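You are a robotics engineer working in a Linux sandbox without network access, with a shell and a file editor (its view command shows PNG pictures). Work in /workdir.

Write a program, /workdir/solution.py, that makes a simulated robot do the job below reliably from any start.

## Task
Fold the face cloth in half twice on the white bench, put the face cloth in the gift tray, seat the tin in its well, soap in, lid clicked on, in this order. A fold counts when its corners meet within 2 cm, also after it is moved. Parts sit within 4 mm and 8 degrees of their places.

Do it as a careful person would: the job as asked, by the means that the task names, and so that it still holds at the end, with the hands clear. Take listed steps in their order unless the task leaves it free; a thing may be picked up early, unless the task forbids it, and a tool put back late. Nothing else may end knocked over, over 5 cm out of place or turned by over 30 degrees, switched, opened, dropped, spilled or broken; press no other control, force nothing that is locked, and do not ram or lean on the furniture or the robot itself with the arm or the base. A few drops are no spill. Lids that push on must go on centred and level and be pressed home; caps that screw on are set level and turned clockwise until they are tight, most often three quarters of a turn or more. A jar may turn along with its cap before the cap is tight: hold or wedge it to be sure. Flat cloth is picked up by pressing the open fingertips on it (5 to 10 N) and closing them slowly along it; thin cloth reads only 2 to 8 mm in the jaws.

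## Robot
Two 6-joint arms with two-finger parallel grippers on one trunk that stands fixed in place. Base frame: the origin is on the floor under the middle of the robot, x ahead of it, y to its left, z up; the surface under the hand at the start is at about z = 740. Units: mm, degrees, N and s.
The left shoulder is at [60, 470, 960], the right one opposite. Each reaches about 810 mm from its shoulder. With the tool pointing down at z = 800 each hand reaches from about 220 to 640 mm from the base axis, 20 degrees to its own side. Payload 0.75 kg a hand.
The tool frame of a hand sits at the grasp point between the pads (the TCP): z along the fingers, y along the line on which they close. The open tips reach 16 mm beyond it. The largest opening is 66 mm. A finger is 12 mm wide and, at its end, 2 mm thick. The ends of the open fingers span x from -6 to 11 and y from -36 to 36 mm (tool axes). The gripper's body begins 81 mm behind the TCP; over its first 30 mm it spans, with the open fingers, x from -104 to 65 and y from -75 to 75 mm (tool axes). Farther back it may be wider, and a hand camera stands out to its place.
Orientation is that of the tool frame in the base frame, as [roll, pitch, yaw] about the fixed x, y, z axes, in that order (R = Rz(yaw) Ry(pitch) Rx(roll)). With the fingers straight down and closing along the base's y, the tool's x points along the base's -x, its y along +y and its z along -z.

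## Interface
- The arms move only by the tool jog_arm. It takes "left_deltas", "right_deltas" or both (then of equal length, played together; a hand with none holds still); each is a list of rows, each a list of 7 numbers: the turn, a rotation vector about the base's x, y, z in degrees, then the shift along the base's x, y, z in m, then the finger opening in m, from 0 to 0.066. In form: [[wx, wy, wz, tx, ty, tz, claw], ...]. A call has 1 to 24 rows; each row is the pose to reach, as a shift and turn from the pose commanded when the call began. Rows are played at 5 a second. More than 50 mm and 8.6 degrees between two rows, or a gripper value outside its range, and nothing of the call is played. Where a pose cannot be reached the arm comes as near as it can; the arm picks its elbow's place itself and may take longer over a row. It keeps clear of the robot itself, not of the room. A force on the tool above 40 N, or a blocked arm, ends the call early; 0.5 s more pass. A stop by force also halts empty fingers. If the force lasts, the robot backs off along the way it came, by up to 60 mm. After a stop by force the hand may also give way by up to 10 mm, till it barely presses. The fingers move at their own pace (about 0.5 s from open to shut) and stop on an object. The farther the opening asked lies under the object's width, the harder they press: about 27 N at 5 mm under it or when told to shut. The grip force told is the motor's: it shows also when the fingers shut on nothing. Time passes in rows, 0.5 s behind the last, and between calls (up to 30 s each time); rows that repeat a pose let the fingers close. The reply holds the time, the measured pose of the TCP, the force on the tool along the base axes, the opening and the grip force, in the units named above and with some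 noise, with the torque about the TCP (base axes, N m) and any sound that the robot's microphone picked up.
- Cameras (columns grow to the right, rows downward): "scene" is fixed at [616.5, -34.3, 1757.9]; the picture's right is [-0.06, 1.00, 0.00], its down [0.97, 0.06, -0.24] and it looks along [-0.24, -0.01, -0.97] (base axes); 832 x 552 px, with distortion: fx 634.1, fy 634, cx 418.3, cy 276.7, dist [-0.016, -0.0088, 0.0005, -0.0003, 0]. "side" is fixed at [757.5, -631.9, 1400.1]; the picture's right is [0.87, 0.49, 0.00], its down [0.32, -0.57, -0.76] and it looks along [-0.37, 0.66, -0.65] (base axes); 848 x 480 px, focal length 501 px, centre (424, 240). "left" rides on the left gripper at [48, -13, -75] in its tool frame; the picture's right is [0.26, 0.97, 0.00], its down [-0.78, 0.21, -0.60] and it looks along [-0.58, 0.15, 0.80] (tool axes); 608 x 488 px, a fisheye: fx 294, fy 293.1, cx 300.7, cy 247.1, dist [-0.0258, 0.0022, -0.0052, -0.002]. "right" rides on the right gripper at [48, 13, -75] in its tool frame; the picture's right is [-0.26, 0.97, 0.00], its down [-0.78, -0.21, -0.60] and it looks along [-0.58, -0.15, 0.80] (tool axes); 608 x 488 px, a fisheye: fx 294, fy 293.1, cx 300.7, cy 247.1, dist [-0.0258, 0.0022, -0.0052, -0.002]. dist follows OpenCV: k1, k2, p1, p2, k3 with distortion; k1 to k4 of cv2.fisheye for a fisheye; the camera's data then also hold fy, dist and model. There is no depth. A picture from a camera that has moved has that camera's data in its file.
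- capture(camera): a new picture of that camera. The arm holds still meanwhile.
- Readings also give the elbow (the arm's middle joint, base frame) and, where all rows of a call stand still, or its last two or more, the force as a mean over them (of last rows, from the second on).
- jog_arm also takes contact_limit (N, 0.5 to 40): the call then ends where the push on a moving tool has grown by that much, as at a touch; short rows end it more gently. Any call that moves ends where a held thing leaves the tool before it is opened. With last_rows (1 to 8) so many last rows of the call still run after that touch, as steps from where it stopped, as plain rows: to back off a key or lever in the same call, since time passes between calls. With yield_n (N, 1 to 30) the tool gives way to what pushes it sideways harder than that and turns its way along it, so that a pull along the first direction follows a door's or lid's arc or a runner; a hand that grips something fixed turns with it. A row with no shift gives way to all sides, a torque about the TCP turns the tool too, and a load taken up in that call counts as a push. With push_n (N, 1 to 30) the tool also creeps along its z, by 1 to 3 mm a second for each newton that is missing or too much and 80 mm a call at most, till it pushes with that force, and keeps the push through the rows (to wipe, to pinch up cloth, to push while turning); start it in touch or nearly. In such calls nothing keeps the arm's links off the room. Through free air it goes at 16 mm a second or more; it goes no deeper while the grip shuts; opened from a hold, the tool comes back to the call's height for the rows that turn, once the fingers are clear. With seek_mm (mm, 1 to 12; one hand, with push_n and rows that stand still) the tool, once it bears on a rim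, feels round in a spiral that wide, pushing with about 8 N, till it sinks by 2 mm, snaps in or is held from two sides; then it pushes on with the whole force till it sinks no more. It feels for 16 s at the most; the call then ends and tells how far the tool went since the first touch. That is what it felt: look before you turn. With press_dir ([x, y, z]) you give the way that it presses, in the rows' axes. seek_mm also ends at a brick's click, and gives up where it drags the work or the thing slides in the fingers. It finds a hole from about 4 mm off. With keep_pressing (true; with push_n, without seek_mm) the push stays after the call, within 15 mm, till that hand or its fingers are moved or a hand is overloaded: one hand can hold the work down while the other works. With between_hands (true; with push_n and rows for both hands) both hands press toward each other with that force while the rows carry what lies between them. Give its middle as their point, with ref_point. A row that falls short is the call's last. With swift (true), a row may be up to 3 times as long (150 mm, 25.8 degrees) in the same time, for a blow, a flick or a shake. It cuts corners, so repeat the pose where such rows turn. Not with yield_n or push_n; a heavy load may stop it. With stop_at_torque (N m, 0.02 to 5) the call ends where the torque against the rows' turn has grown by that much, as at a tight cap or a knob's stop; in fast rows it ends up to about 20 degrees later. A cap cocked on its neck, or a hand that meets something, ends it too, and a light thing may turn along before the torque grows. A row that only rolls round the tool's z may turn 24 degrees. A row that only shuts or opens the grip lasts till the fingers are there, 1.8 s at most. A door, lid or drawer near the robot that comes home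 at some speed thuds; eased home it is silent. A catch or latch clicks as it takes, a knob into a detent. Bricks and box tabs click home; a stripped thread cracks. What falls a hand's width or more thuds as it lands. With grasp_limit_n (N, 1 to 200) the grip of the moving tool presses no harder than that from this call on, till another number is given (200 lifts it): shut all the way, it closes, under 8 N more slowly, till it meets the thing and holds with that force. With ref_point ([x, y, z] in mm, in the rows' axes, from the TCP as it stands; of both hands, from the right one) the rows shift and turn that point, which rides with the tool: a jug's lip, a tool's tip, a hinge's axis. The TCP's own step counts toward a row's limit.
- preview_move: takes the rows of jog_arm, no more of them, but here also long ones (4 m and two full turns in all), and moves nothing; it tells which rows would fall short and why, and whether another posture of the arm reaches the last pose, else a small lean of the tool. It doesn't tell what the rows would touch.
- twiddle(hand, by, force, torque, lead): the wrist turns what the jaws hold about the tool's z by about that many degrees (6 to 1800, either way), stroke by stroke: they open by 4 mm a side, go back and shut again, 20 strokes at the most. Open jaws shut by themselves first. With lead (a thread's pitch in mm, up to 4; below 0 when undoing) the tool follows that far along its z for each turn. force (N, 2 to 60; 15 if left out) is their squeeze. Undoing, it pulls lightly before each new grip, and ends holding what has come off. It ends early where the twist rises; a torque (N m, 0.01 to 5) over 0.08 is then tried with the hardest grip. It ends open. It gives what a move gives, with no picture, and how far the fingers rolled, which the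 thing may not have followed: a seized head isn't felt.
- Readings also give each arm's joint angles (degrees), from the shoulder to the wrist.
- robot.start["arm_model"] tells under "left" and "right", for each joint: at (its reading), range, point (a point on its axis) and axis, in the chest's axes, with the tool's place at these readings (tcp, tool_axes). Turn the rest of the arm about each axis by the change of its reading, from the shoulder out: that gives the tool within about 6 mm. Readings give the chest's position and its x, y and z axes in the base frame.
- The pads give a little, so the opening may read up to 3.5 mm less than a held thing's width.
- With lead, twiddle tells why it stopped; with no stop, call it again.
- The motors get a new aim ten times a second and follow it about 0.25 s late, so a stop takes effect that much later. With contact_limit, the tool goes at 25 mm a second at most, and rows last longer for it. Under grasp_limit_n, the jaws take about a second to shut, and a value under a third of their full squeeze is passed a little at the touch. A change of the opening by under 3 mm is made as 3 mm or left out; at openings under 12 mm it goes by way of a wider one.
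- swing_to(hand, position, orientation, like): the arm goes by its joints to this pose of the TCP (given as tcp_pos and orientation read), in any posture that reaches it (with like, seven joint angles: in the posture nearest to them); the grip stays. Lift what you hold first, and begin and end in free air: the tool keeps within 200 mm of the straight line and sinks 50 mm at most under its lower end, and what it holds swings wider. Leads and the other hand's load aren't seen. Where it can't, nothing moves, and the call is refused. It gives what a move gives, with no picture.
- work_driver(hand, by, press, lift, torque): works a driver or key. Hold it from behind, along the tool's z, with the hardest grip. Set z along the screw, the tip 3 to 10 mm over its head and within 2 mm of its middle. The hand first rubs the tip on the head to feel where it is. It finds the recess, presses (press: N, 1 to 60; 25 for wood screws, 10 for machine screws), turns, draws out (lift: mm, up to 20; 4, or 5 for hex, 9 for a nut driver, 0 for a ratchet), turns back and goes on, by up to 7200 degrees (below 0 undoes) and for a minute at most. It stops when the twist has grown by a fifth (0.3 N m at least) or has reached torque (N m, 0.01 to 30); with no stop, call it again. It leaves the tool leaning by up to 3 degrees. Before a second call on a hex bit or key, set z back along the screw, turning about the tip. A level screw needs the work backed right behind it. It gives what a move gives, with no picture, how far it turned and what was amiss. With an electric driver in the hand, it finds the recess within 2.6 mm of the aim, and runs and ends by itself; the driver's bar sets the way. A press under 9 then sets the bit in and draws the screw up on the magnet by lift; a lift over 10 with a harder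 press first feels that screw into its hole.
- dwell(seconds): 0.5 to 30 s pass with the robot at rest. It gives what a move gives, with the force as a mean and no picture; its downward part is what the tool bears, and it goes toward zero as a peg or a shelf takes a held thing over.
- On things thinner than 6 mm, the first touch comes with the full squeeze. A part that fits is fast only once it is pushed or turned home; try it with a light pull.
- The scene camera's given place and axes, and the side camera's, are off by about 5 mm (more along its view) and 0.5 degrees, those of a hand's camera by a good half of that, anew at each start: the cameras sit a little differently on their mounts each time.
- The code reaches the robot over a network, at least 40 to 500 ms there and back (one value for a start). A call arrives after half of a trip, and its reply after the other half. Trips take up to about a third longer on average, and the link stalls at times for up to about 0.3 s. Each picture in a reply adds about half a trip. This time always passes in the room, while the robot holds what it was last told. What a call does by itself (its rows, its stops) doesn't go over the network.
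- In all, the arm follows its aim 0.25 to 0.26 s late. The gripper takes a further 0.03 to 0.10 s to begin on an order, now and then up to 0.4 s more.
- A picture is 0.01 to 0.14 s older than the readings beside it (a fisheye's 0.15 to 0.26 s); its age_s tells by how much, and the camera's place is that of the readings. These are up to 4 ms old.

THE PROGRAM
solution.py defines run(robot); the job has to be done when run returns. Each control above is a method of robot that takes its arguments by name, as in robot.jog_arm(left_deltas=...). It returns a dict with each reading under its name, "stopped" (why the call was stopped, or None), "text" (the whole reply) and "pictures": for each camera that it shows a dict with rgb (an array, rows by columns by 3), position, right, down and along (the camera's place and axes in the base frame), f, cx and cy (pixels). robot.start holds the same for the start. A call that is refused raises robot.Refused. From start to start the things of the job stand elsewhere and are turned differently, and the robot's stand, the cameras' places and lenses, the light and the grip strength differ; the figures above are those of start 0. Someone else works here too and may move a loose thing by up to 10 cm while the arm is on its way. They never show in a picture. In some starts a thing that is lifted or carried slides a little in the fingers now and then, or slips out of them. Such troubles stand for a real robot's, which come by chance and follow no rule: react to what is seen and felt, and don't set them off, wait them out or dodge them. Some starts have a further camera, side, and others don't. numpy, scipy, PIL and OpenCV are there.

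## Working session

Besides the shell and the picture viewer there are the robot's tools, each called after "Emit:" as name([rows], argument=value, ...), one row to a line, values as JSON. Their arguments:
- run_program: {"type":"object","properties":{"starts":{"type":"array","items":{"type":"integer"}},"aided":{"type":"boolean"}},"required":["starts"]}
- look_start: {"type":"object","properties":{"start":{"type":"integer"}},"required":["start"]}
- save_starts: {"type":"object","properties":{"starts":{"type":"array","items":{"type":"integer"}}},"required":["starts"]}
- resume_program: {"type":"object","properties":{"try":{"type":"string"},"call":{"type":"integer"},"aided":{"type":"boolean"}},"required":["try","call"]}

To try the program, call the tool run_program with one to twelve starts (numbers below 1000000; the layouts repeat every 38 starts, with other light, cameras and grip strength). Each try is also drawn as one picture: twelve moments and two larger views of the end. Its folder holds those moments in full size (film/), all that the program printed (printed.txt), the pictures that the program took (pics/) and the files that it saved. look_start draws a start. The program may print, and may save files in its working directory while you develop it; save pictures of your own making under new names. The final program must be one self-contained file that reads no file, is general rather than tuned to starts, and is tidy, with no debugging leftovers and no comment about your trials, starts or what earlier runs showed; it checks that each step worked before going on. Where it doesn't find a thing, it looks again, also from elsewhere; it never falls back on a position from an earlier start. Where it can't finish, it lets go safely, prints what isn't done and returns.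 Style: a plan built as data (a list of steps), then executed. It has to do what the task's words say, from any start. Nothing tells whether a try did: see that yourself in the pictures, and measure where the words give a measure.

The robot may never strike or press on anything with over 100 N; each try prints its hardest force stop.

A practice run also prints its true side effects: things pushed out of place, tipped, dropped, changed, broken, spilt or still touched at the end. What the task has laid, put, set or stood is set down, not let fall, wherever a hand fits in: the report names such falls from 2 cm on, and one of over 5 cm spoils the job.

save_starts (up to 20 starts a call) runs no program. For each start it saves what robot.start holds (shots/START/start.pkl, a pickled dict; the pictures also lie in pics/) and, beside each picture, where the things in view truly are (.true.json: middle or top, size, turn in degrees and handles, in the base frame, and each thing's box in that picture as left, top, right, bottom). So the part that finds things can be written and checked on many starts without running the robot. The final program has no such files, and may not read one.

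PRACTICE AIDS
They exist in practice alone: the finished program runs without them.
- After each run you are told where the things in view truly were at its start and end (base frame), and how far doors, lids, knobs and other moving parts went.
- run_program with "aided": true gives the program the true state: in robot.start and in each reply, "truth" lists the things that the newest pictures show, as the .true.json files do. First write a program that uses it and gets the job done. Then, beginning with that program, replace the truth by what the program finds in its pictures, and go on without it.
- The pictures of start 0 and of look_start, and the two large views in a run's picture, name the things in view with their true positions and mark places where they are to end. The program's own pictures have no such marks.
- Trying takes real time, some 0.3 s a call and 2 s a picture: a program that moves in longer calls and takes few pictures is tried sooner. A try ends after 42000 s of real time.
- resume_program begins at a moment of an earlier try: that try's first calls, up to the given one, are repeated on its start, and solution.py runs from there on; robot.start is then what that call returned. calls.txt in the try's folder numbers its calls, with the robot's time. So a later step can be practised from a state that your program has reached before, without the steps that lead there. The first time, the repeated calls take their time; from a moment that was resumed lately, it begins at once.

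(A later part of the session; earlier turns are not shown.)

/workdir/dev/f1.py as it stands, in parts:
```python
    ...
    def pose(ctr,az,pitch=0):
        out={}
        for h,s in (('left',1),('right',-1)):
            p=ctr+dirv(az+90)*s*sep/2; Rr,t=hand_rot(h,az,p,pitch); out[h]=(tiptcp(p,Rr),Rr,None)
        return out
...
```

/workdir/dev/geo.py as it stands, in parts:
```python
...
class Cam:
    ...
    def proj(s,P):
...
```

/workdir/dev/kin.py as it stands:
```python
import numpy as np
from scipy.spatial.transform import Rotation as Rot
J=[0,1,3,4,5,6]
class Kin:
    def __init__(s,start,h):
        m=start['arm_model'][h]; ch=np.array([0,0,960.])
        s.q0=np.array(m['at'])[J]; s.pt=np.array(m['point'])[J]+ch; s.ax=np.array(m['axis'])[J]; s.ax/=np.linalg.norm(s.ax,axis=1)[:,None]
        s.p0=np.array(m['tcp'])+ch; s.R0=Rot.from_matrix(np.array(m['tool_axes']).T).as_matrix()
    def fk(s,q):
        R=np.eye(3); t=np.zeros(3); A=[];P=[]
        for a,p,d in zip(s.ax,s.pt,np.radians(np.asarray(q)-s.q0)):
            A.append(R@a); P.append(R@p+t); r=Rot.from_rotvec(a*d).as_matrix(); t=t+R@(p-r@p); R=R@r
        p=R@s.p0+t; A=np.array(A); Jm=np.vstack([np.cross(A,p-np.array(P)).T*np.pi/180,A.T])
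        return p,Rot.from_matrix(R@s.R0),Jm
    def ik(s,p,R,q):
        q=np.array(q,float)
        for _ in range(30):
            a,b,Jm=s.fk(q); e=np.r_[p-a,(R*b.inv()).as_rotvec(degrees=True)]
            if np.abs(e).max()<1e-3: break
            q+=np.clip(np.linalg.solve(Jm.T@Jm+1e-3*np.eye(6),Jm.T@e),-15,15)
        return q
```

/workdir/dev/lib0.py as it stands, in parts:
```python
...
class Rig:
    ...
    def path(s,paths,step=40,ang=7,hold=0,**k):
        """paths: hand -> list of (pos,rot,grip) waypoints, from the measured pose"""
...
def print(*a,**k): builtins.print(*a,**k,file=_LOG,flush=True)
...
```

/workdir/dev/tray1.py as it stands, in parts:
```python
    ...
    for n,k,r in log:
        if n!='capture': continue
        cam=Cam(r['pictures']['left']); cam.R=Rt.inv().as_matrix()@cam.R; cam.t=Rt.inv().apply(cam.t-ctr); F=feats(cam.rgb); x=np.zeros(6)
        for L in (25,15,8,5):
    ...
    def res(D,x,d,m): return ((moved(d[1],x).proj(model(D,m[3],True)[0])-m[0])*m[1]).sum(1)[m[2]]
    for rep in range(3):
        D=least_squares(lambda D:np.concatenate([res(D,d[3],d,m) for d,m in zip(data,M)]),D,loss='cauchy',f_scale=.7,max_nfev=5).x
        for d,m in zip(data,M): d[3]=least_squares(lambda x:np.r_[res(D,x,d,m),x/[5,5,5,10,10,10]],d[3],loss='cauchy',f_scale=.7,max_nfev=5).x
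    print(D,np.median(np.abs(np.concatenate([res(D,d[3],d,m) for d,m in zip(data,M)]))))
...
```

View /workdir/dev/img/m.png

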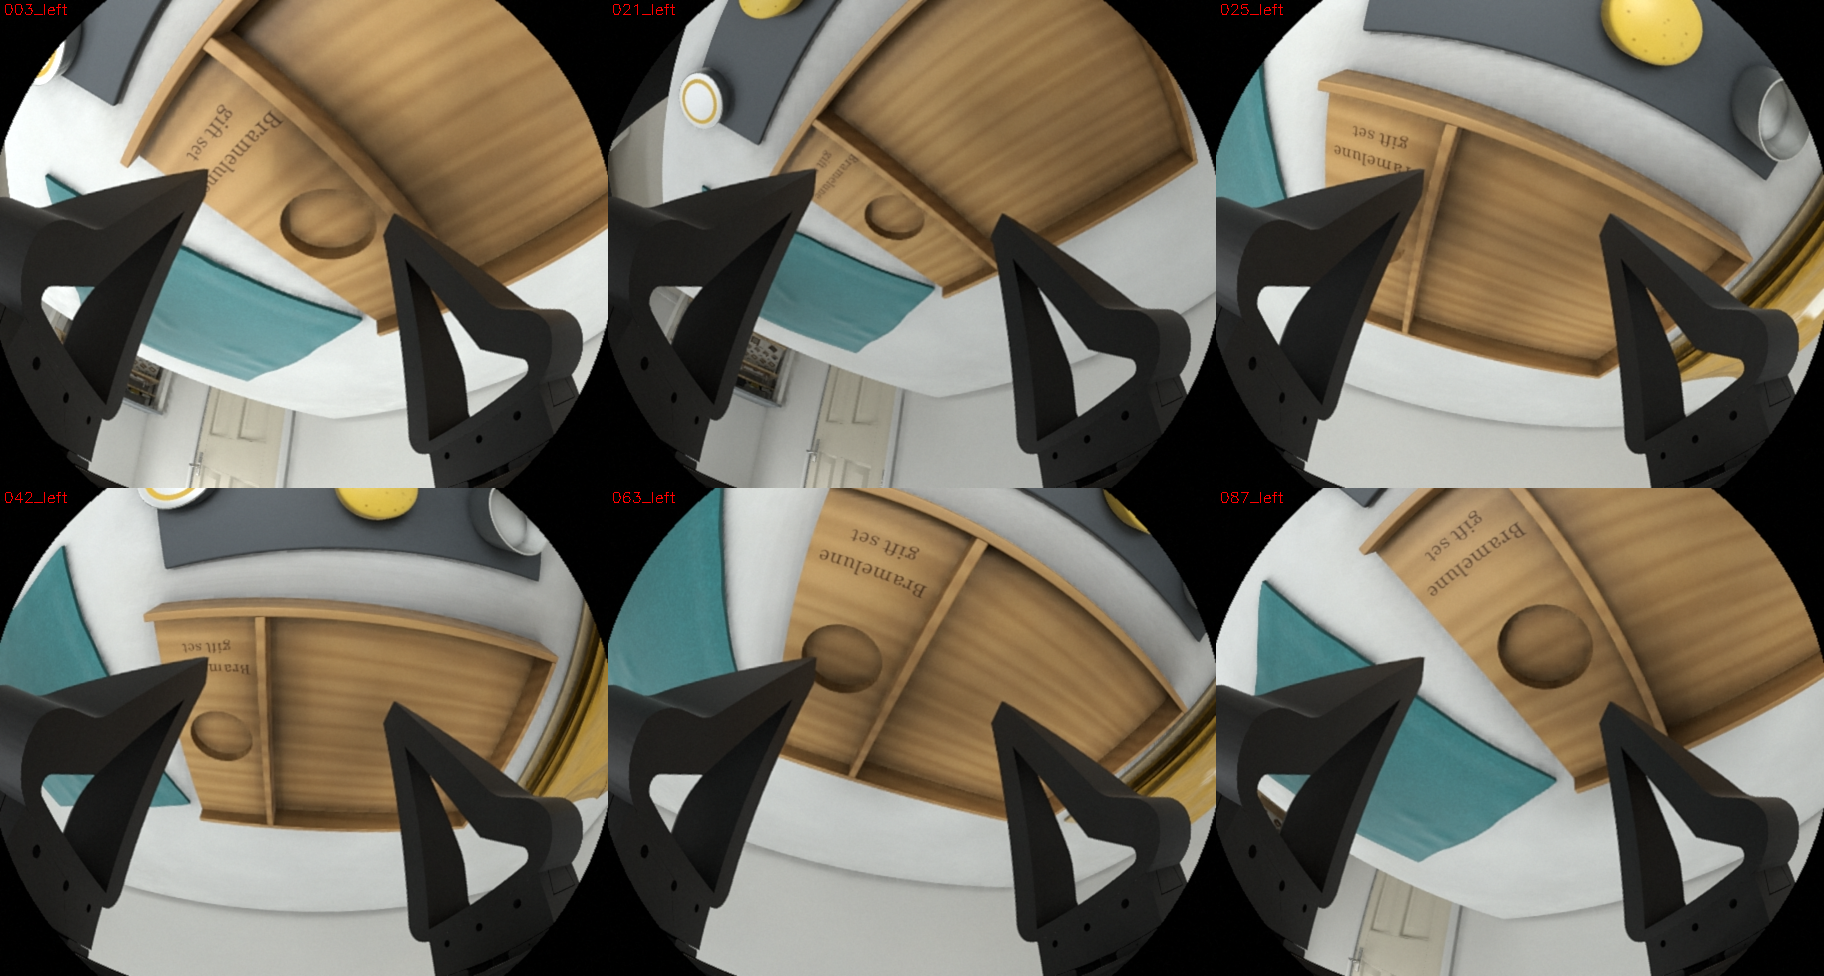

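```bash
cd /workdir; python3 - <<'E'
s=open('dev/tray1.py').read()
s=s.replace("        if n!='capture': continue\n","        if n!='capture': last=r; continue\n        r={**last,**r}\n")
s=s.replace("D=least_squares(lambda D:np.concatenate([res(D,d[3],d,m) for d,m in zip(data,M)]),D,loss='cauchy',f_scale=.7,max_nfev=5).x","D=D+least_squares(lambda e:np.concatenate([res(D+e,d[3],d,m) for d,m in zip(data,M)]+[e*.1]),D*0,loss='cauchy',f_scale=.7,max_nfev=8).x")
s=s.replace("d[3],loss='cauchy',f_scale=.7,max_nfev=5)","d[3],loss='cauchy',f_scale=.7,max_nfev=12)")
open('dev/tray1.py','w').write(s)
E
time python3 dev/tray1.py
```

```text
[ 14.86  70.07  76.02  27.55 111.9    0.31  26.6  151.17   0.  ] 0.2063390488963454
[ 14.95  70.08  76.02  27.57 111.87   0.28  26.6  151.16   0.  ] 0.19854818168703145
[ 15.01  70.08  76.01  27.69 111.87   0.27  26.59 151.15   0.  ] 0.18370046353119945
[ 15.05  70.1   76.01  27.78 111.87   0.26  26.59 151.15   0.  ] 0.167007904628299
[ 15.09  70.1   76.01  27.85 111.87   0.25  26.58 151.15   0.  ] 0.166464937054679
2 rot [-1.13  1.46  3.12] tcp [2.06 2.   0.37] rot(tool) [ 1.1  -0.57 -3.41] res 0.15 179 [ 26.  37.  84.  11.  51. -49.]
2 rot [-1.14  1.4   3.2 ] tcp [2.02 1.84 0.01] rot(tool) [ 1.03 -0.63 -3.47] res 0.19 172 [ 27.  38.  84.  11.  51. -49.]
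2 rot [-1.53  1.12  2.96] tcp [1.07 0.88 0.19] rot(tool) [ 0.93 -1.14 -3.19] res 0.09 281 [ 17.  25.  91.  12.  59. -58.]
2 rot [-1.15  1.49  3.39] tcp [-0.34  3.27 -0.64] rot(tool) [ 0.67  1.46 -3.54] res 0.31 291 [ 29.  24. 104.  -5.  45.  31.]
2 rot [-1.08  1.73  3.37] tcp [-0.46  3.33  0.65] rot(tool) [ 0.63  1.72 -3.48] res 0.24 289 [ 30.  24. 104.  -6.  45.  32.]
2 rot [-1.22  1.46  3.15] tcp [-0.04  2.43 -0.76] rot(tool) [ 1.42  0.93 -3.27] res 0.16 344 [28. 23. 97. -0. 56.  8.]
2 rot [-1.57  1.25  2.94] tcp [ 0.22  2.38 -0.87] rot(tool) [ 1.37  0.69 -3.21] res 0.08 266 [20. 30. 83. -0. 57.  2.]
2 rot [-1.58  1.23  2.93] tcp [ 0.16  2.38 -0.81] rot(tool) [ 1.34  0.66 -3.22] res 0.08 253 [19. 31. 82.  0. 56.  1.]
2 rot [-1.22  1.45  3.2 ] tcp [ 0.26  3.6  -1.58] rot(tool) [ 0.45  1.51 -3.37] res 0.09 305 [ 33.  31.  89. -10.  51.  39.]
2 rot [-1.18  1.37  3.18] tcp [ 0.2   2.54 -0.7 ] rot(tool) [ 1.36  0.8  -3.29] res 0.12 328 [28. 30. 91. -0. 54.  5.]
2 rot [-1.15  1.39  3.18] tcp [ 0.29  2.59 -0.76] rot(tool) [ 1.31  0.83 -3.31] res 0.13 338 [28. 30. 92. -0. 54.  5.]
2 rot [-1.24  1.56  2.69] tcp [-0.1   2.41 -0.5 ] rot(tool) [ 1.27  1.4  -2.77] res 0.11 342 [32. 37. 68. -2. 72. 26.]
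2 rot [-1.13  1.45  2.8 ] tcp [ 1.32  2.26 -0.33] rot(tool) [ 1.52 -0.25 -2.97] res 0.09 196 [ 30.  43.  67.   4.  65. -30.]
2 rot [-1.1   1.45  2.84] tcp [ 1.48  2.17 -0.37] rot(tool) [ 1.54 -0.24 -2.99] res 0.09 193 [ 29.  44.  67.   4.  65. -30.]
2 rot [-0.89  1.57  3.26] tcp [ 0.49  2.5  -0.34] rot(tool) [ 1.25  1.07 -3.34] res 0.24 295 [32. 38. 83. -0. 56.  8.]
2 rot [-1.19  1.39  2.61] tcp [ 0.31  2.3  -0.41] rot(tool) [ 1.79  0.25 -2.63] res 0.08 319 [ 30.  37.  66.   1.  76. -11.]
2 rot [-1.24  1.39  2.58] tcp [0.51 2.61 0.13] rot(tool) [ 1.8   0.22 -2.62] res 0.07 313 [ 30.  37.  66.   1.  76. -11.]
2 rot [-1.41  1.37  3.14] tcp [ 0.99  3.4  -1.36] rot(tool) [ 1.04  0.76 -3.47] res 0.10 224 [26. 35. 83. -1. 49.  6.]
2 rot [-1.42  1.38  2.77] tcp [ 0.57  2.45 -0.57] rot(tool) [ 1.54  0.45 -3.  ] res 0.09 272 [26. 35. 74.  1. 64. -5.]
2 rot [-1.43  1.39  2.72] tcp [ 0.55  2.44 -0.53] rot(tool) [ 1.58  0.46 -2.95] res 0.10 270 [26. 35. 72.  1. 66. -5.]
2 rot [-1.36  1.26  3.38] tcp [ 0.54  3.51 -1.34] rot(tool) [ 0.82  0.94 -3.65] res 0.13 240 [22. 31. 96. -3. 40. 12.]
3 rot [-1.62  0.89  1.98] tcp [-0.63 -1.53  1.42] rot(tool) [ 0.99 -1.22 -2.2 ] res 0.09 181 [ 35.  51.  58.   8.  62. -37.]
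3 rot [-1.64  0.84  2.05] tcp [-0.84 -1.57  1.33] rot(tool) [ 0.93 -1.27 -2.26] res 0.10 185 [ 35.  52.  57.   9.  62. -37.]
3 rot [-1.78  0.66  1.95] tcp [ 0.63 -1.13  1.07] rot(tool) [ 0.81 -1.5  -2.12] res 0.16 292 [ 28.  37.  72.  10.  64. -45.]
3 rot [-1.75  0.83  2.08] tcp [0.17 1.31 0.65] rot(tool) [ 1.43  0.79 -2.32] res 0.32 286 [38. 36. 83. -6. 55. 40.]
3 rot [-1.85  0.8   2.1 ] tcp [-0.07  1.72  0.6 ] rot(tool) [ 1.56  0.78 -2.33] res 0.38 283 [39. 36. 84. -6. 55. 41.]
3 rot [-1.8   0.59  2.  ] tcp [-0.19  0.49 -0.28] rot(tool) [ 1.74 -0.09 -2.13] res 0.26 328 [38. 36. 76. -2. 65. 17.]
3 rot [-2.1  0.2  1.9] tcp [ 0.11  0.46 -0.46] rot(tool) [ 1.71 -0.47 -2.22] res 0.21 259 [29. 42. 61. -2. 67. 12.]
3 rot [-2.09  0.19  1.92] tcp [ 0.12  0.57 -0.72] rot(tool) [ 1.68 -0.48 -2.24] res 0.20 253 [29. 43. 61. -2. 66. 12.]
3 rot [-2.15  0.    2.02] tcp [-1.04  0.65 -1.81] rot(tool) [ 1.59  0.03 -2.48] res 0.31 317 [ 41.  44.  62. -11.  64.  45.]
3 rot [-1.73  0.65  2.19] tcp [-0.3  -0.09  0.31] rot(tool) [ 1.68 -0.05 -2.32] res 0.31 319 [37. 44. 68. -1. 65. 15.]
3 rot [-1.74  0.69  2.19] tcp [-0.29  0.22  0.11] rot(tool) [ 1.69 -0.03 -2.34] res 0.33 313 [37. 43. 68. -1. 64. 15.]
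3 rot [-1.79  0.63  1.29] tcp [-0.2  -0.28  0.39] rot(tool) [ 1.78  0.41 -1.39] res 0.25 323 [40. 65. 14. -2. 98. 32.]
3 rot [-1.57  0.02  1.65] tcp [-17.89   7.84  16.41] rot(tool) [ 0.82 -1.24 -1.72] res 0.25 178 [ 38.  70.  14.   2.  91. -14.]
3 rot [-1.62  0.92  1.7 ] tcp [-0.67 -1.12  0.92] rot(tool) [ 1.55 -0.74 -1.84] res 0.09 191 [ 37.  59.  37.   2.  79. -15.]
3 rot [-1.96  0.33  2.03] tcp [-0.62 -0.11 -0.77] rot(tool) [ 1.83 -0.26 -2.16] res 0.34 325 [40. 49. 60. -2. 67. 23.]
3 rot [-1.83  0.43  1.44] tcp [-1.48  0.28 -0.33] rot(tool) [ 1.71 -0.68 -1.49] res 0.33 342 [38. 55. 31. -0. 93.  4.]
3 rot [-1.82  0.48  1.42] tcp [-1.52  0.47  0.07] rot(tool) [ 1.73 -0.64 -1.46] res 0.32 341 [38. 55. 30.  0. 93.  3.]
3 rot [-2.   0.5  2. ] tcp [0.32 0.29 0.  ] rot(tool) [ 1.51 -0.05 -2.44] res 0.18 252 [35. 44. 64. -5. 58. 23.]
3 rot [-1.96  0.37  1.81] tcp [-0.62  0.07 -0.21] rot(tool) [ 1.68 -0.47 -2.05] res 0.24 279 [34. 48. 49. -1. 76. 11.]
3 rot [-1.97  0.25  1.85] tcp [-1.17  0.11 -0.55] rot(tool) [ 1.63 -0.58 -2.09] res 0.29 275 [34. 48. 47. -1. 77. 11.]
3 rot [-1.84  0.5   2.15] tcp [0.84 0.99 0.01] rot(tool) [ 1.33  0.3  -2.53] res 0.19 246 [33. 38. 82. -8. 48. 32.]
real	0m31.691s
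user	0m35.998s
sys	0m0.507s
```

```bash
cd /workdir
cat > dev/an2.py <<'E'
import sys; sys.path.insert(0,'dev')
from kin import *
import pickle
from scipy.optimize import least_squares
np.set_printoptions(precision=2,suppress=True,linewidth=200)
O=pickle.load(open('dev/poseerr.pkl','rb'))
for st in (2,3):
    s=pickle.load(open(f'shots/{st}/start.pkl','rb')); K=Kin(s,'left'); D=[o for o in O if o[0]==st and np.abs(o[2]).max()<15]
    def res(x,mode):
        out=[]
        for _,w,dt,q,p,ori,cp in D:
            q=np.array(q)[J]; _,R,Jm=K.fk(q); arm=np.array(p)-cp; tcp=dt+np.cross(np.radians(w),arm)
            e=Jm@x[:6]
            pw=e[3:]+R.apply(x[6:9])+x[15:18]; pt=(e[:3] if mode else 0)+R.apply(x[9:12])+x[12:15]
            out.append(np.r_[(pw-w)/.15,(pt-tcp)/.6])
        return np.array(out)
    for mode in (0,1):
        x=least_squares(lambda x:np.r_[res(x,mode).ravel(),x/([2]*6+[.3]*3+[3]*3+[10]*3+[.3]*3)],np.zeros(18),loss='soft_l1').x
        print(st,mode,x,'\n   rms',res(x,mode).std(0)*[.15,.15,.15,.6,.6,.6])
E
python3 dev/an2.py
```

```text
2 0 [-0.95  0.17  0.17  2.01  0.25  1.14 -0.15  0.16 -0.02  0.37  1.86  2.   -0.19  0.98  1.53 -0.02 -0.08  0.02] 
   rms [0.05 0.1  0.03 0.29 0.42 0.56]
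2 1 [-0.79 -0.11  0.23  1.95  0.45  1.28 -0.17  0.17 -0.02  0.41  0.85  1.98  2.04 -0.53  1.71 -0.06 -0.04  0.08] 
   rms [0.05 0.1  0.03 0.11 0.18 0.42]
3 0 [-0.13 -0.25 -0.25  1.42 -0.09  1.44  0.17 -0.01 -0.03 -1.28  0.63  3.46 -2.02  0.29  3.36 -0.11  0.09  0.  ] 
   rms [0.08 0.23 0.09 0.61 0.41 0.78]
3 1 [ 0.07 -0.25 -0.13  1.43 -0.16  1.58  0.15 -0.01 -0.03 -1.47  0.41  1.4  -0.2   5.58 -1.89 -0.13  0.03  0.05] 
   rms [0.08 0.23 0.09 0.37 0.39 0.65]
```

```bash
cd /workdir
cat > dev/fing.py <<'E'
import sys; sys.path.insert(0,'dev')
from geo import *
import pickle,copy
from scipy.optimize import least_squares
from scipy.ndimage import map_coordinates
np.set_printoptions(precision=2,suppress=True,linewidth=200)
data=[]
for i in range(38):
    s=pickle.load(open(f'shots/{i}/start.pkl','rb'))
    for h in('left','right'):
        cam=Cam(s['pictures'][h]); R=Rot.from_euler('xyz',s[h+'_orientation'],degrees=True)
        cam.R=R.inv().as_matrix()@cam.R; cam.t=R.inv().apply(cam.t-s[h+'_tcp_pos'])
        if i<3: print(h,cam.t,cam.R.T.ravel(),cam.K[0],s[h+'_grip_width'])
        lum=cv2.GaussianBlur(np.minimum(cam.rgb.astype(np.float32).max(2),110),(0,0),.7)
        data.append([cam,lum,np.zeros(3),s[h+'_grip_width']])
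def model(G,w):
    T1=np.array([G[0],2,16]); T2=np.array([G[1],0,16]); B=np.array([G[2],G[3],-14]); C=np.array([G[4],0,-24]); T0=np.array([G[0],0,16])
    P=[];N=[]
    for s in(-1,1):
        for a,b,n,u0,u1 in((B,T1,20,0,.92),(T0,T2,5,.2,.85),(T2,C,24,.06,1)):
            u=np.linspace(u0,u1,n)[:,None]; p=(a+u*(b-a)+[0,w/2,0])*[1,s,1]; P.append(p); N.append(np.tile((b-a)*[1,s,1]*-s/np.linalg.norm(b-a),(n,1)))
    return np.vstack(P),np.vstack(N)
def match(d,G,L):
    cam,lum,x,w=d; P,T=model(G,w); uv=cam.proj(P-x); t=cam.proj(P-x+T*.1)-uv; t/=np.linalg.norm(t,axis=1)[:,None]; n=np.c_[t[:,1],-t[:,0]]
    s=np.arange(-L,L+.01,.5); q=uv[:,None]+n[:,None]*s[None,:,None]
    g=np.gradient(map_coordinates(lum,[q[...,1],q[...,0]],order=1),axis=1); i=np.clip(g.argmax(1),1,len(s)-2); r=np.arange(len(i)); a,b,c=g[r,i-1],g[r,i],g[r,i+1]
    off=s[i]+.5*np.clip(.5*(a-c)/np.minimum(a-2*b+c,-1e-9),-1,1)
    return uv+n*off[:,None],n,(b>4)&(np.abs(off)<L-.5)
def res(G,x,d,m): return ((d[0].proj(model(G,d[3])[0]-x)-m[0])*m[1]).sum(1)[m[2]]
G=np.array([6,-3,11,16,-12.])
for L in (28,20,12,8,5,3,3):
    M=[match(d,G,L) for d in data]
    for rep in range(3):
        for d,m in zip(data,M): d[2]=least_squares(lambda x:np.r_[res(G,x,d,m),x/3],d[2],loss='cauchy',f_scale=L/6).x
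        mu=np.mean([d[2] for d in data],0)
        def f(e):
            return np.concatenate([res(G+e[:5],d[2]+e[5:]*[1,0,1],d,m) for d,m in zip(data,M)]+[e*.3,(mu+e[5:])*10])
        e=least_squares(f,np.zeros(8),loss='soft_l1',f_scale=L/6,max_nfev=6).x; G=G+e[:5]
        for d in data: d[2]=d[2]+e[5:]*[1,0,1]
    X=np.array([d[2] for d in data]); print(L,G,np.median(np.abs(f(np.zeros(8)))).round(3),X.mean(0),X.std(0),np.abs(X).max(0))
print(X[0::2].mean(0),X[1::2].mean(0),X[0::2].std(0))
ims=[]
for k in(0,3,4,9):
    d=data[k]; im=cv2.resize(d[0].rgb[110:340,130:500,::-1],None,fx=2,fy=2,interpolation=cv2.INTER_CUBIC)
    for p in (d[0].proj(model(G,d[3])[0]-d[2])-[130,110])*2+.5: cv2.circle(im,(int(round(p[0])),int(round(p[1]))),1,(0,255,0),-1)
    ims.append(im)
cv2.imwrite('dev/img/m.png',np.vstack([np.hstack(ims[:2]),np.hstack(ims[2:])]))
E
time python3 dev/fing.py
```

```text
left [ 47.77 -12.88 -74.14] [ 0.26  0.97 -0.   -0.78  0.21 -0.6  -0.58  0.15  0.8 ] [294.    0.  300.7] 66.0
right [ 47.91  14.   -75.29] [-0.25  0.97 -0.   -0.78 -0.21 -0.6  -0.58 -0.15  0.8 ] [294.    0.  300.7] 66.0
left [ 48.52 -12.27 -74.17] [ 0.26  0.97 -0.   -0.78  0.21 -0.6  -0.58  0.15  0.8 ] [294.    0.  300.7] 66.0
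right [ 49.02  11.51 -75.03] [-0.26  0.97  0.   -0.78 -0.21 -0.6  -0.58 -0.15  0.8 ] [294.    0.  300.7] 66.0
left [ 48.3  -12.28 -73.96] [ 0.26  0.97  0.   -0.78  0.21 -0.6  -0.58  0.15  0.8 ] [294.    0.  300.7] 66.0
right [ 49.77  12.61 -75.2 ] [-0.26  0.97  0.   -0.78 -0.21 -0.6  -0.58 -0.15  0.8 ] [294.    0.  300.7] 66.0
28 [ 8.22 -1.4  15.4  11.74 -8.3 ] 0.535 [-0.    0.5   1.31] [2.38 2.02 2.95] [6.92 5.41 8.68]
20 [ 8.12 -1.46 15.3  11.22 -8.36] 0.517 [-0.    0.49  0.98] [2.32 2.03 3.07] [6.85 5.46 8.36]
12 [ 8.14 -1.44 15.31 11.26 -8.42] 0.496 [-0.    0.49  1.05] [2.32 2.03 3.09] [6.88 5.5  8.46]
8 [ 8.16 -1.41 15.32 11.33 -8.5 ] 0.471 [0.   0.49 1.13] [2.33 2.03 3.11] [6.91 5.51 8.52]
5 [ 8.19 -1.36 15.31 11.45 -8.62] 0.428 [0.   0.49 1.22] [2.34 2.04 3.14] [6.99 5.56 8.5 ]
3 [ 8.25 -1.26 15.26 11.82 -8.93] 0.325 [0.   0.49 1.39] [2.35 2.05 3.22] [7.14 5.72 8.4 ]
3 [ 8.26 -1.23 15.18 12.07 -9.04] 0.304 [0.   0.49 1.4 ] [2.36 2.05 3.22] [7.19 5.84 8.57]
[-0.21  1.06  0.72] [ 0.21 -0.08  2.07] [1.78 1.84 2.96]
real	0m39.651s
user	0m48.269s
sys	0m0.630s
```

View /workdir/dev/img/m.png

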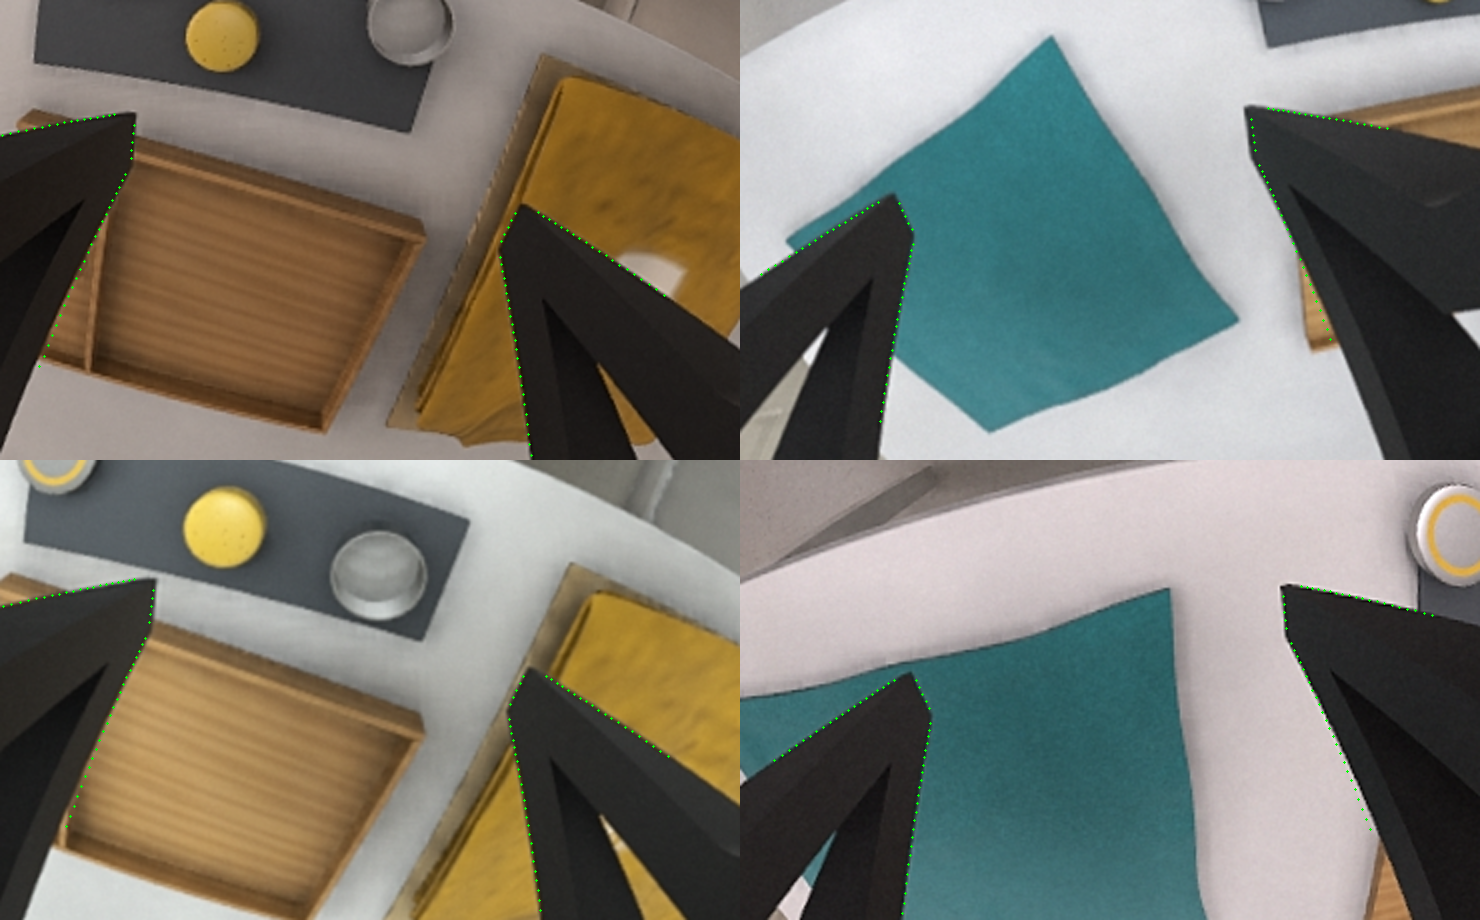

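```bash
cd /workdir; python3 - <<'E'
s=open('dev/fing.py').read()
s=s[:s.index('def model')].replace("if i<3: print","if 0: print").replace("np.zeros(3),s[h","np.zeros(6),s[h")+'''
from scipy.sparse import lil_matrix
def model(G,w):
    T1=np.array([G[0],G[5],16]); T2=np.array([G[1],G[6],16]); B=np.array([G[2],G[3],-14]); C=np.array([G[4],G[7],-24]); T0=np.array([G[0],G[6],16])
    P=[];N=[]
    for s in(-1,1):
        for a,b,n,u0,u1 in((B,T1,20,0,.92),(T0,T2,5,.2,.85),(T2,C,24,.06,1)):
            u=np.linspace(u0,u1,n)[:,None]; p=(a+u*(b-a)+[0,w/2,0])*[1,s,1]; P.append(p); N.append(np.tile((b-a)*[1,s,1]*-s/np.linalg.norm(b-a),(n,1)))
    return np.vstack(P),np.vstack(N)
def mv(cam,x):
    c=copy.copy(cam); c.t=cam.t+x[:3]; c.R=Rot.from_rotvec(x[3:],degrees=True).as_matrix()@cam.R; return c
def match(d,G,L):
    cam,lum,x,w=d; cam=mv(cam,x); P,T=model(G,w); uv=cam.proj(P); t=cam.proj(P+T*.1)-uv; t/=np.linalg.norm(t,axis=1)[:,None]; n=np.c_[t[:,1],-t[:,0]]
    s=np.arange(-L,L+.01,.5); q=uv[:,None]+n[:,None]*s[None,:,None]
    g=np.gradient(map_coordinates(lum,[q[...,1],q[...,0]],order=1),axis=1); i=np.clip(g.argmax(1),1,len(s)-2); r=np.arange(len(i)); a,b,c=g[r,i-1],g[r,i],g[r,i+1]
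    off=s[i]+.5*np.clip(.5*(a-c)/np.minimum(a-2*b+c,-1e-9),-1,1)
    return uv+n*off[:,None],n,(b>4)&(np.abs(off)<L-.5)
def res(G,x,d,m): return ((mv(d[0],x).proj(model(G,d[3])[0])-m[0])*m[1]).sum(1)*m[2]
G0=np.array([8.2,-1.2,15,12,-9.,1.5,0,0]); G=G0.copy(); SG=np.array([2,2,3,3,3,.7,.3,.3]); SX=np.array([2.5,2.5,2.5,.25,.25,.25])
for L in (28,20,12,8,5,4,3,3,3):
    M=[match(d,G,L) for d in data]
    for rep in range(3):
        n=len(data); H=np.zeros((8+6*n,)*2); b=np.zeros(8+6*n); allr=[]
        H[:8,:8]=np.diag(1/SG**2); b[:8]=-(G-G0)/SG**2
        for k,(d,m) in enumerate(zip(data,M)):
            r=res(G,d[2],d,m); Jm=np.array([(res(G+e[:8],d[2]+e[8:],d,m)-r)/1e-3 for e in np.eye(14)*1e-3]).T
            w=1/(1+(r/(L/6))**2)/1.0**2; idx=np.r_[0:8,8+6*k:14+6*k]; allr.append(r[m[2]])
            H[np.ix_(idx,idx)]+=Jm.T@(Jm*w[:,None])+np.diag(np.r_[np.zeros(8),1/SX**2]); b[idx]-=Jm.T@(r*w)+np.r_[np.zeros(8),d[2]/SX**2]
        e=np.linalg.solve(H,b); G=G+e[:8]
        for k,d in enumerate(data): d[2]=d[2]+e[8+6*k:14+6*k]
    X=np.array([d[2] for d in data]); print(L,G,np.median(np.abs(np.concatenate(allr))).round(3),X.mean(0),X.std(0))
print(X[0::2].mean(0),X[1::2].mean(0)); print(np.array([np.abs(r).mean() for r in allr]))
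print(np.mean([res(G,d[2],d,m) for d,m in zip(data[::2],M[::2])],0).round(1))
'''
open('dev/fing2.py','w').write(s)
E
time python3 dev/fing2.py
```

```text
28 [  8.47  -1.28  14.43  14.43 -13.69   1.16  -0.14   2.77] 0.18 [ 0.04  0.4   1.02 -0.06  0.01 -0.03] [2.3  1.77 3.05 0.16 0.12 0.17]
20 [  8.64  -1.2   14.57  14.03 -14.16   0.77  -0.21   3.09] 0.174 [ 0.04  0.41  1.13 -0.05  0.01 -0.02] [2.35 1.9  3.13 0.15 0.12 0.16]
12 [  8.64  -1.21  14.57  14.01 -14.18   0.72  -0.2    3.11] 0.167 [ 0.04  0.41  1.11 -0.05  0.01 -0.02] [2.35 1.9  3.13 0.15 0.11 0.16]
8 [  8.65  -1.21  14.58  13.99 -14.17   0.69  -0.2    3.11] 0.163 [ 0.04  0.42  1.11 -0.05  0.01 -0.02] [2.35 1.91 3.13 0.14 0.1  0.16]
5 [  8.65  -1.22  14.59  13.94 -14.15   0.67  -0.2    3.1 ] 0.161 [ 0.04  0.43  1.1  -0.05  0.01 -0.02] [2.35 1.91 3.12 0.14 0.09 0.16]
4 [  8.65  -1.22  14.6   13.91 -14.14   0.66  -0.2    3.09] 0.161 [ 0.04  0.43  1.1  -0.04  0.01 -0.02] [2.34 1.91 3.12 0.13 0.09 0.15]
3 [  8.64  -1.22  14.61  13.84 -14.09   0.66  -0.2    3.07] 0.161 [ 0.04  0.44  1.09 -0.04  0.01 -0.02] [2.34 1.91 3.11 0.13 0.08 0.15]
3 [  8.64  -1.22  14.61  13.85 -14.09   0.66  -0.2    3.07] 0.159 [ 0.04  0.44  1.09 -0.04  0.01 -0.02] [2.34 1.91 3.11 0.13 0.08 0.15]
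3 [  8.64  -1.22  14.61  13.85 -14.09   0.66  -0.2    3.07] 0.159 [ 0.04  0.44  1.09 -0.04  0.01 -0.02] [2.34 1.91 3.11 0.13 0.08 0.15]
[-0.16  0.73  0.49  0.03 -0.01 -0.05] [ 0.24  0.15  1.7  -0.1   0.03  0.02]
[0.2  0.33 0.19 0.2  0.21 0.23 0.21 0.18 0.21 0.22 0.18 0.25 0.21 0.23 0.24 0.3  0.18 0.2  0.17 0.21 0.18 0.23 0.21 0.2  0.23 0.23 0.25 0.2  0.26 0.21 0.18 0.3  0.16 0.23 0.21 0.26 0.16 0.28 0.21
 0.18 0.18 0.27 0.16 0.19 0.19 0.22 0.21 0.2  0.16 0.24 0.17 0.19 0.17 0.22 0.15 0.15 0.18 0.22 0.19 0.31 0.17 0.31 0.21 0.16 0.17 0.19 0.19 0.19 0.22 0.21 0.17 0.17 0.16 0.24 0.2  0.25]
[ 0.1  0.1  0.   0.  -0.1 -0.  -0.  -0.  -0.  -0.1 -0.1 -0.1 -0.1 -0.1 -0.1 -0.1 -0.1 -0.2 -0.1 -0.2  0.1  0.1  0.1  0.   0.  -0.  -0.  -0.  -0.   0.   0.  -0.  -0.  -0.1 -0.1 -0.1 -0.1 -0.1 -0.2
 -0.2 -0.2 -0.1 -0.1 -0.  -0.   0.  -0.   0.1  0.1 -0.1 -0.1 -0.1 -0.  -0.  -0.   0.  -0.  -0.   0.  -0.  -0.   0.   0.   0.   0.1  0.1  0.   0.2  0.2  0.1  0.1  0.   0.1  0.   0.1  0.   0.  -0.
  0.   0.   0.  -0.   0.1  0.1  0.   0.  -0.  -0.  -0.1  0.  -0.1 -0.1 -0.1 -0.1 -0.1 -0.  -0.1 -0.1]
real	0m13.159s
user	0m12.681s
sys	0m0.330s
```

```bash
cd /workdir; ls; ls dev runs; wc -l dev/*.py
```

```text
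dev
pics
runs
shots
solution.py
start0
dev:
an1.py
an2.py
camerr.py
e1.py
e2.py
e3.py
e4.py
f1.py
fing.py
fing2.py
geo.py
img
kin.py
layouts.txt
lib0.py
mont.py
ov.py
poseerr.pkl
sheet.py
tab.py
tray1.py
zoom.py

runs:
003_start0
004_start0
004_start11
004_start4
005_start0
005_start21
005_start37
006_start0
006_start11
006_start2
006_start3
006_start4
006_start5
   21 dev/an1.py
   19 dev/an2.py
   21 dev/camerr.py
   26 dev/e1.py
   28 dev/e2.py
   55 dev/e3.py
   51 dev/e4.py
   49 dev/f1.py
   47 dev/fing.py
   48 dev/fing2.py
   29 dev/geo.py
   21 dev/kin.py
   70 dev/lib0.py
   16 dev/mont.py
   19 dev/ov.py
   16 dev/sheet.py
   11 dev/tab.py
   79 dev/tray1.py
   14 dev/zoom.py
  640 total
```

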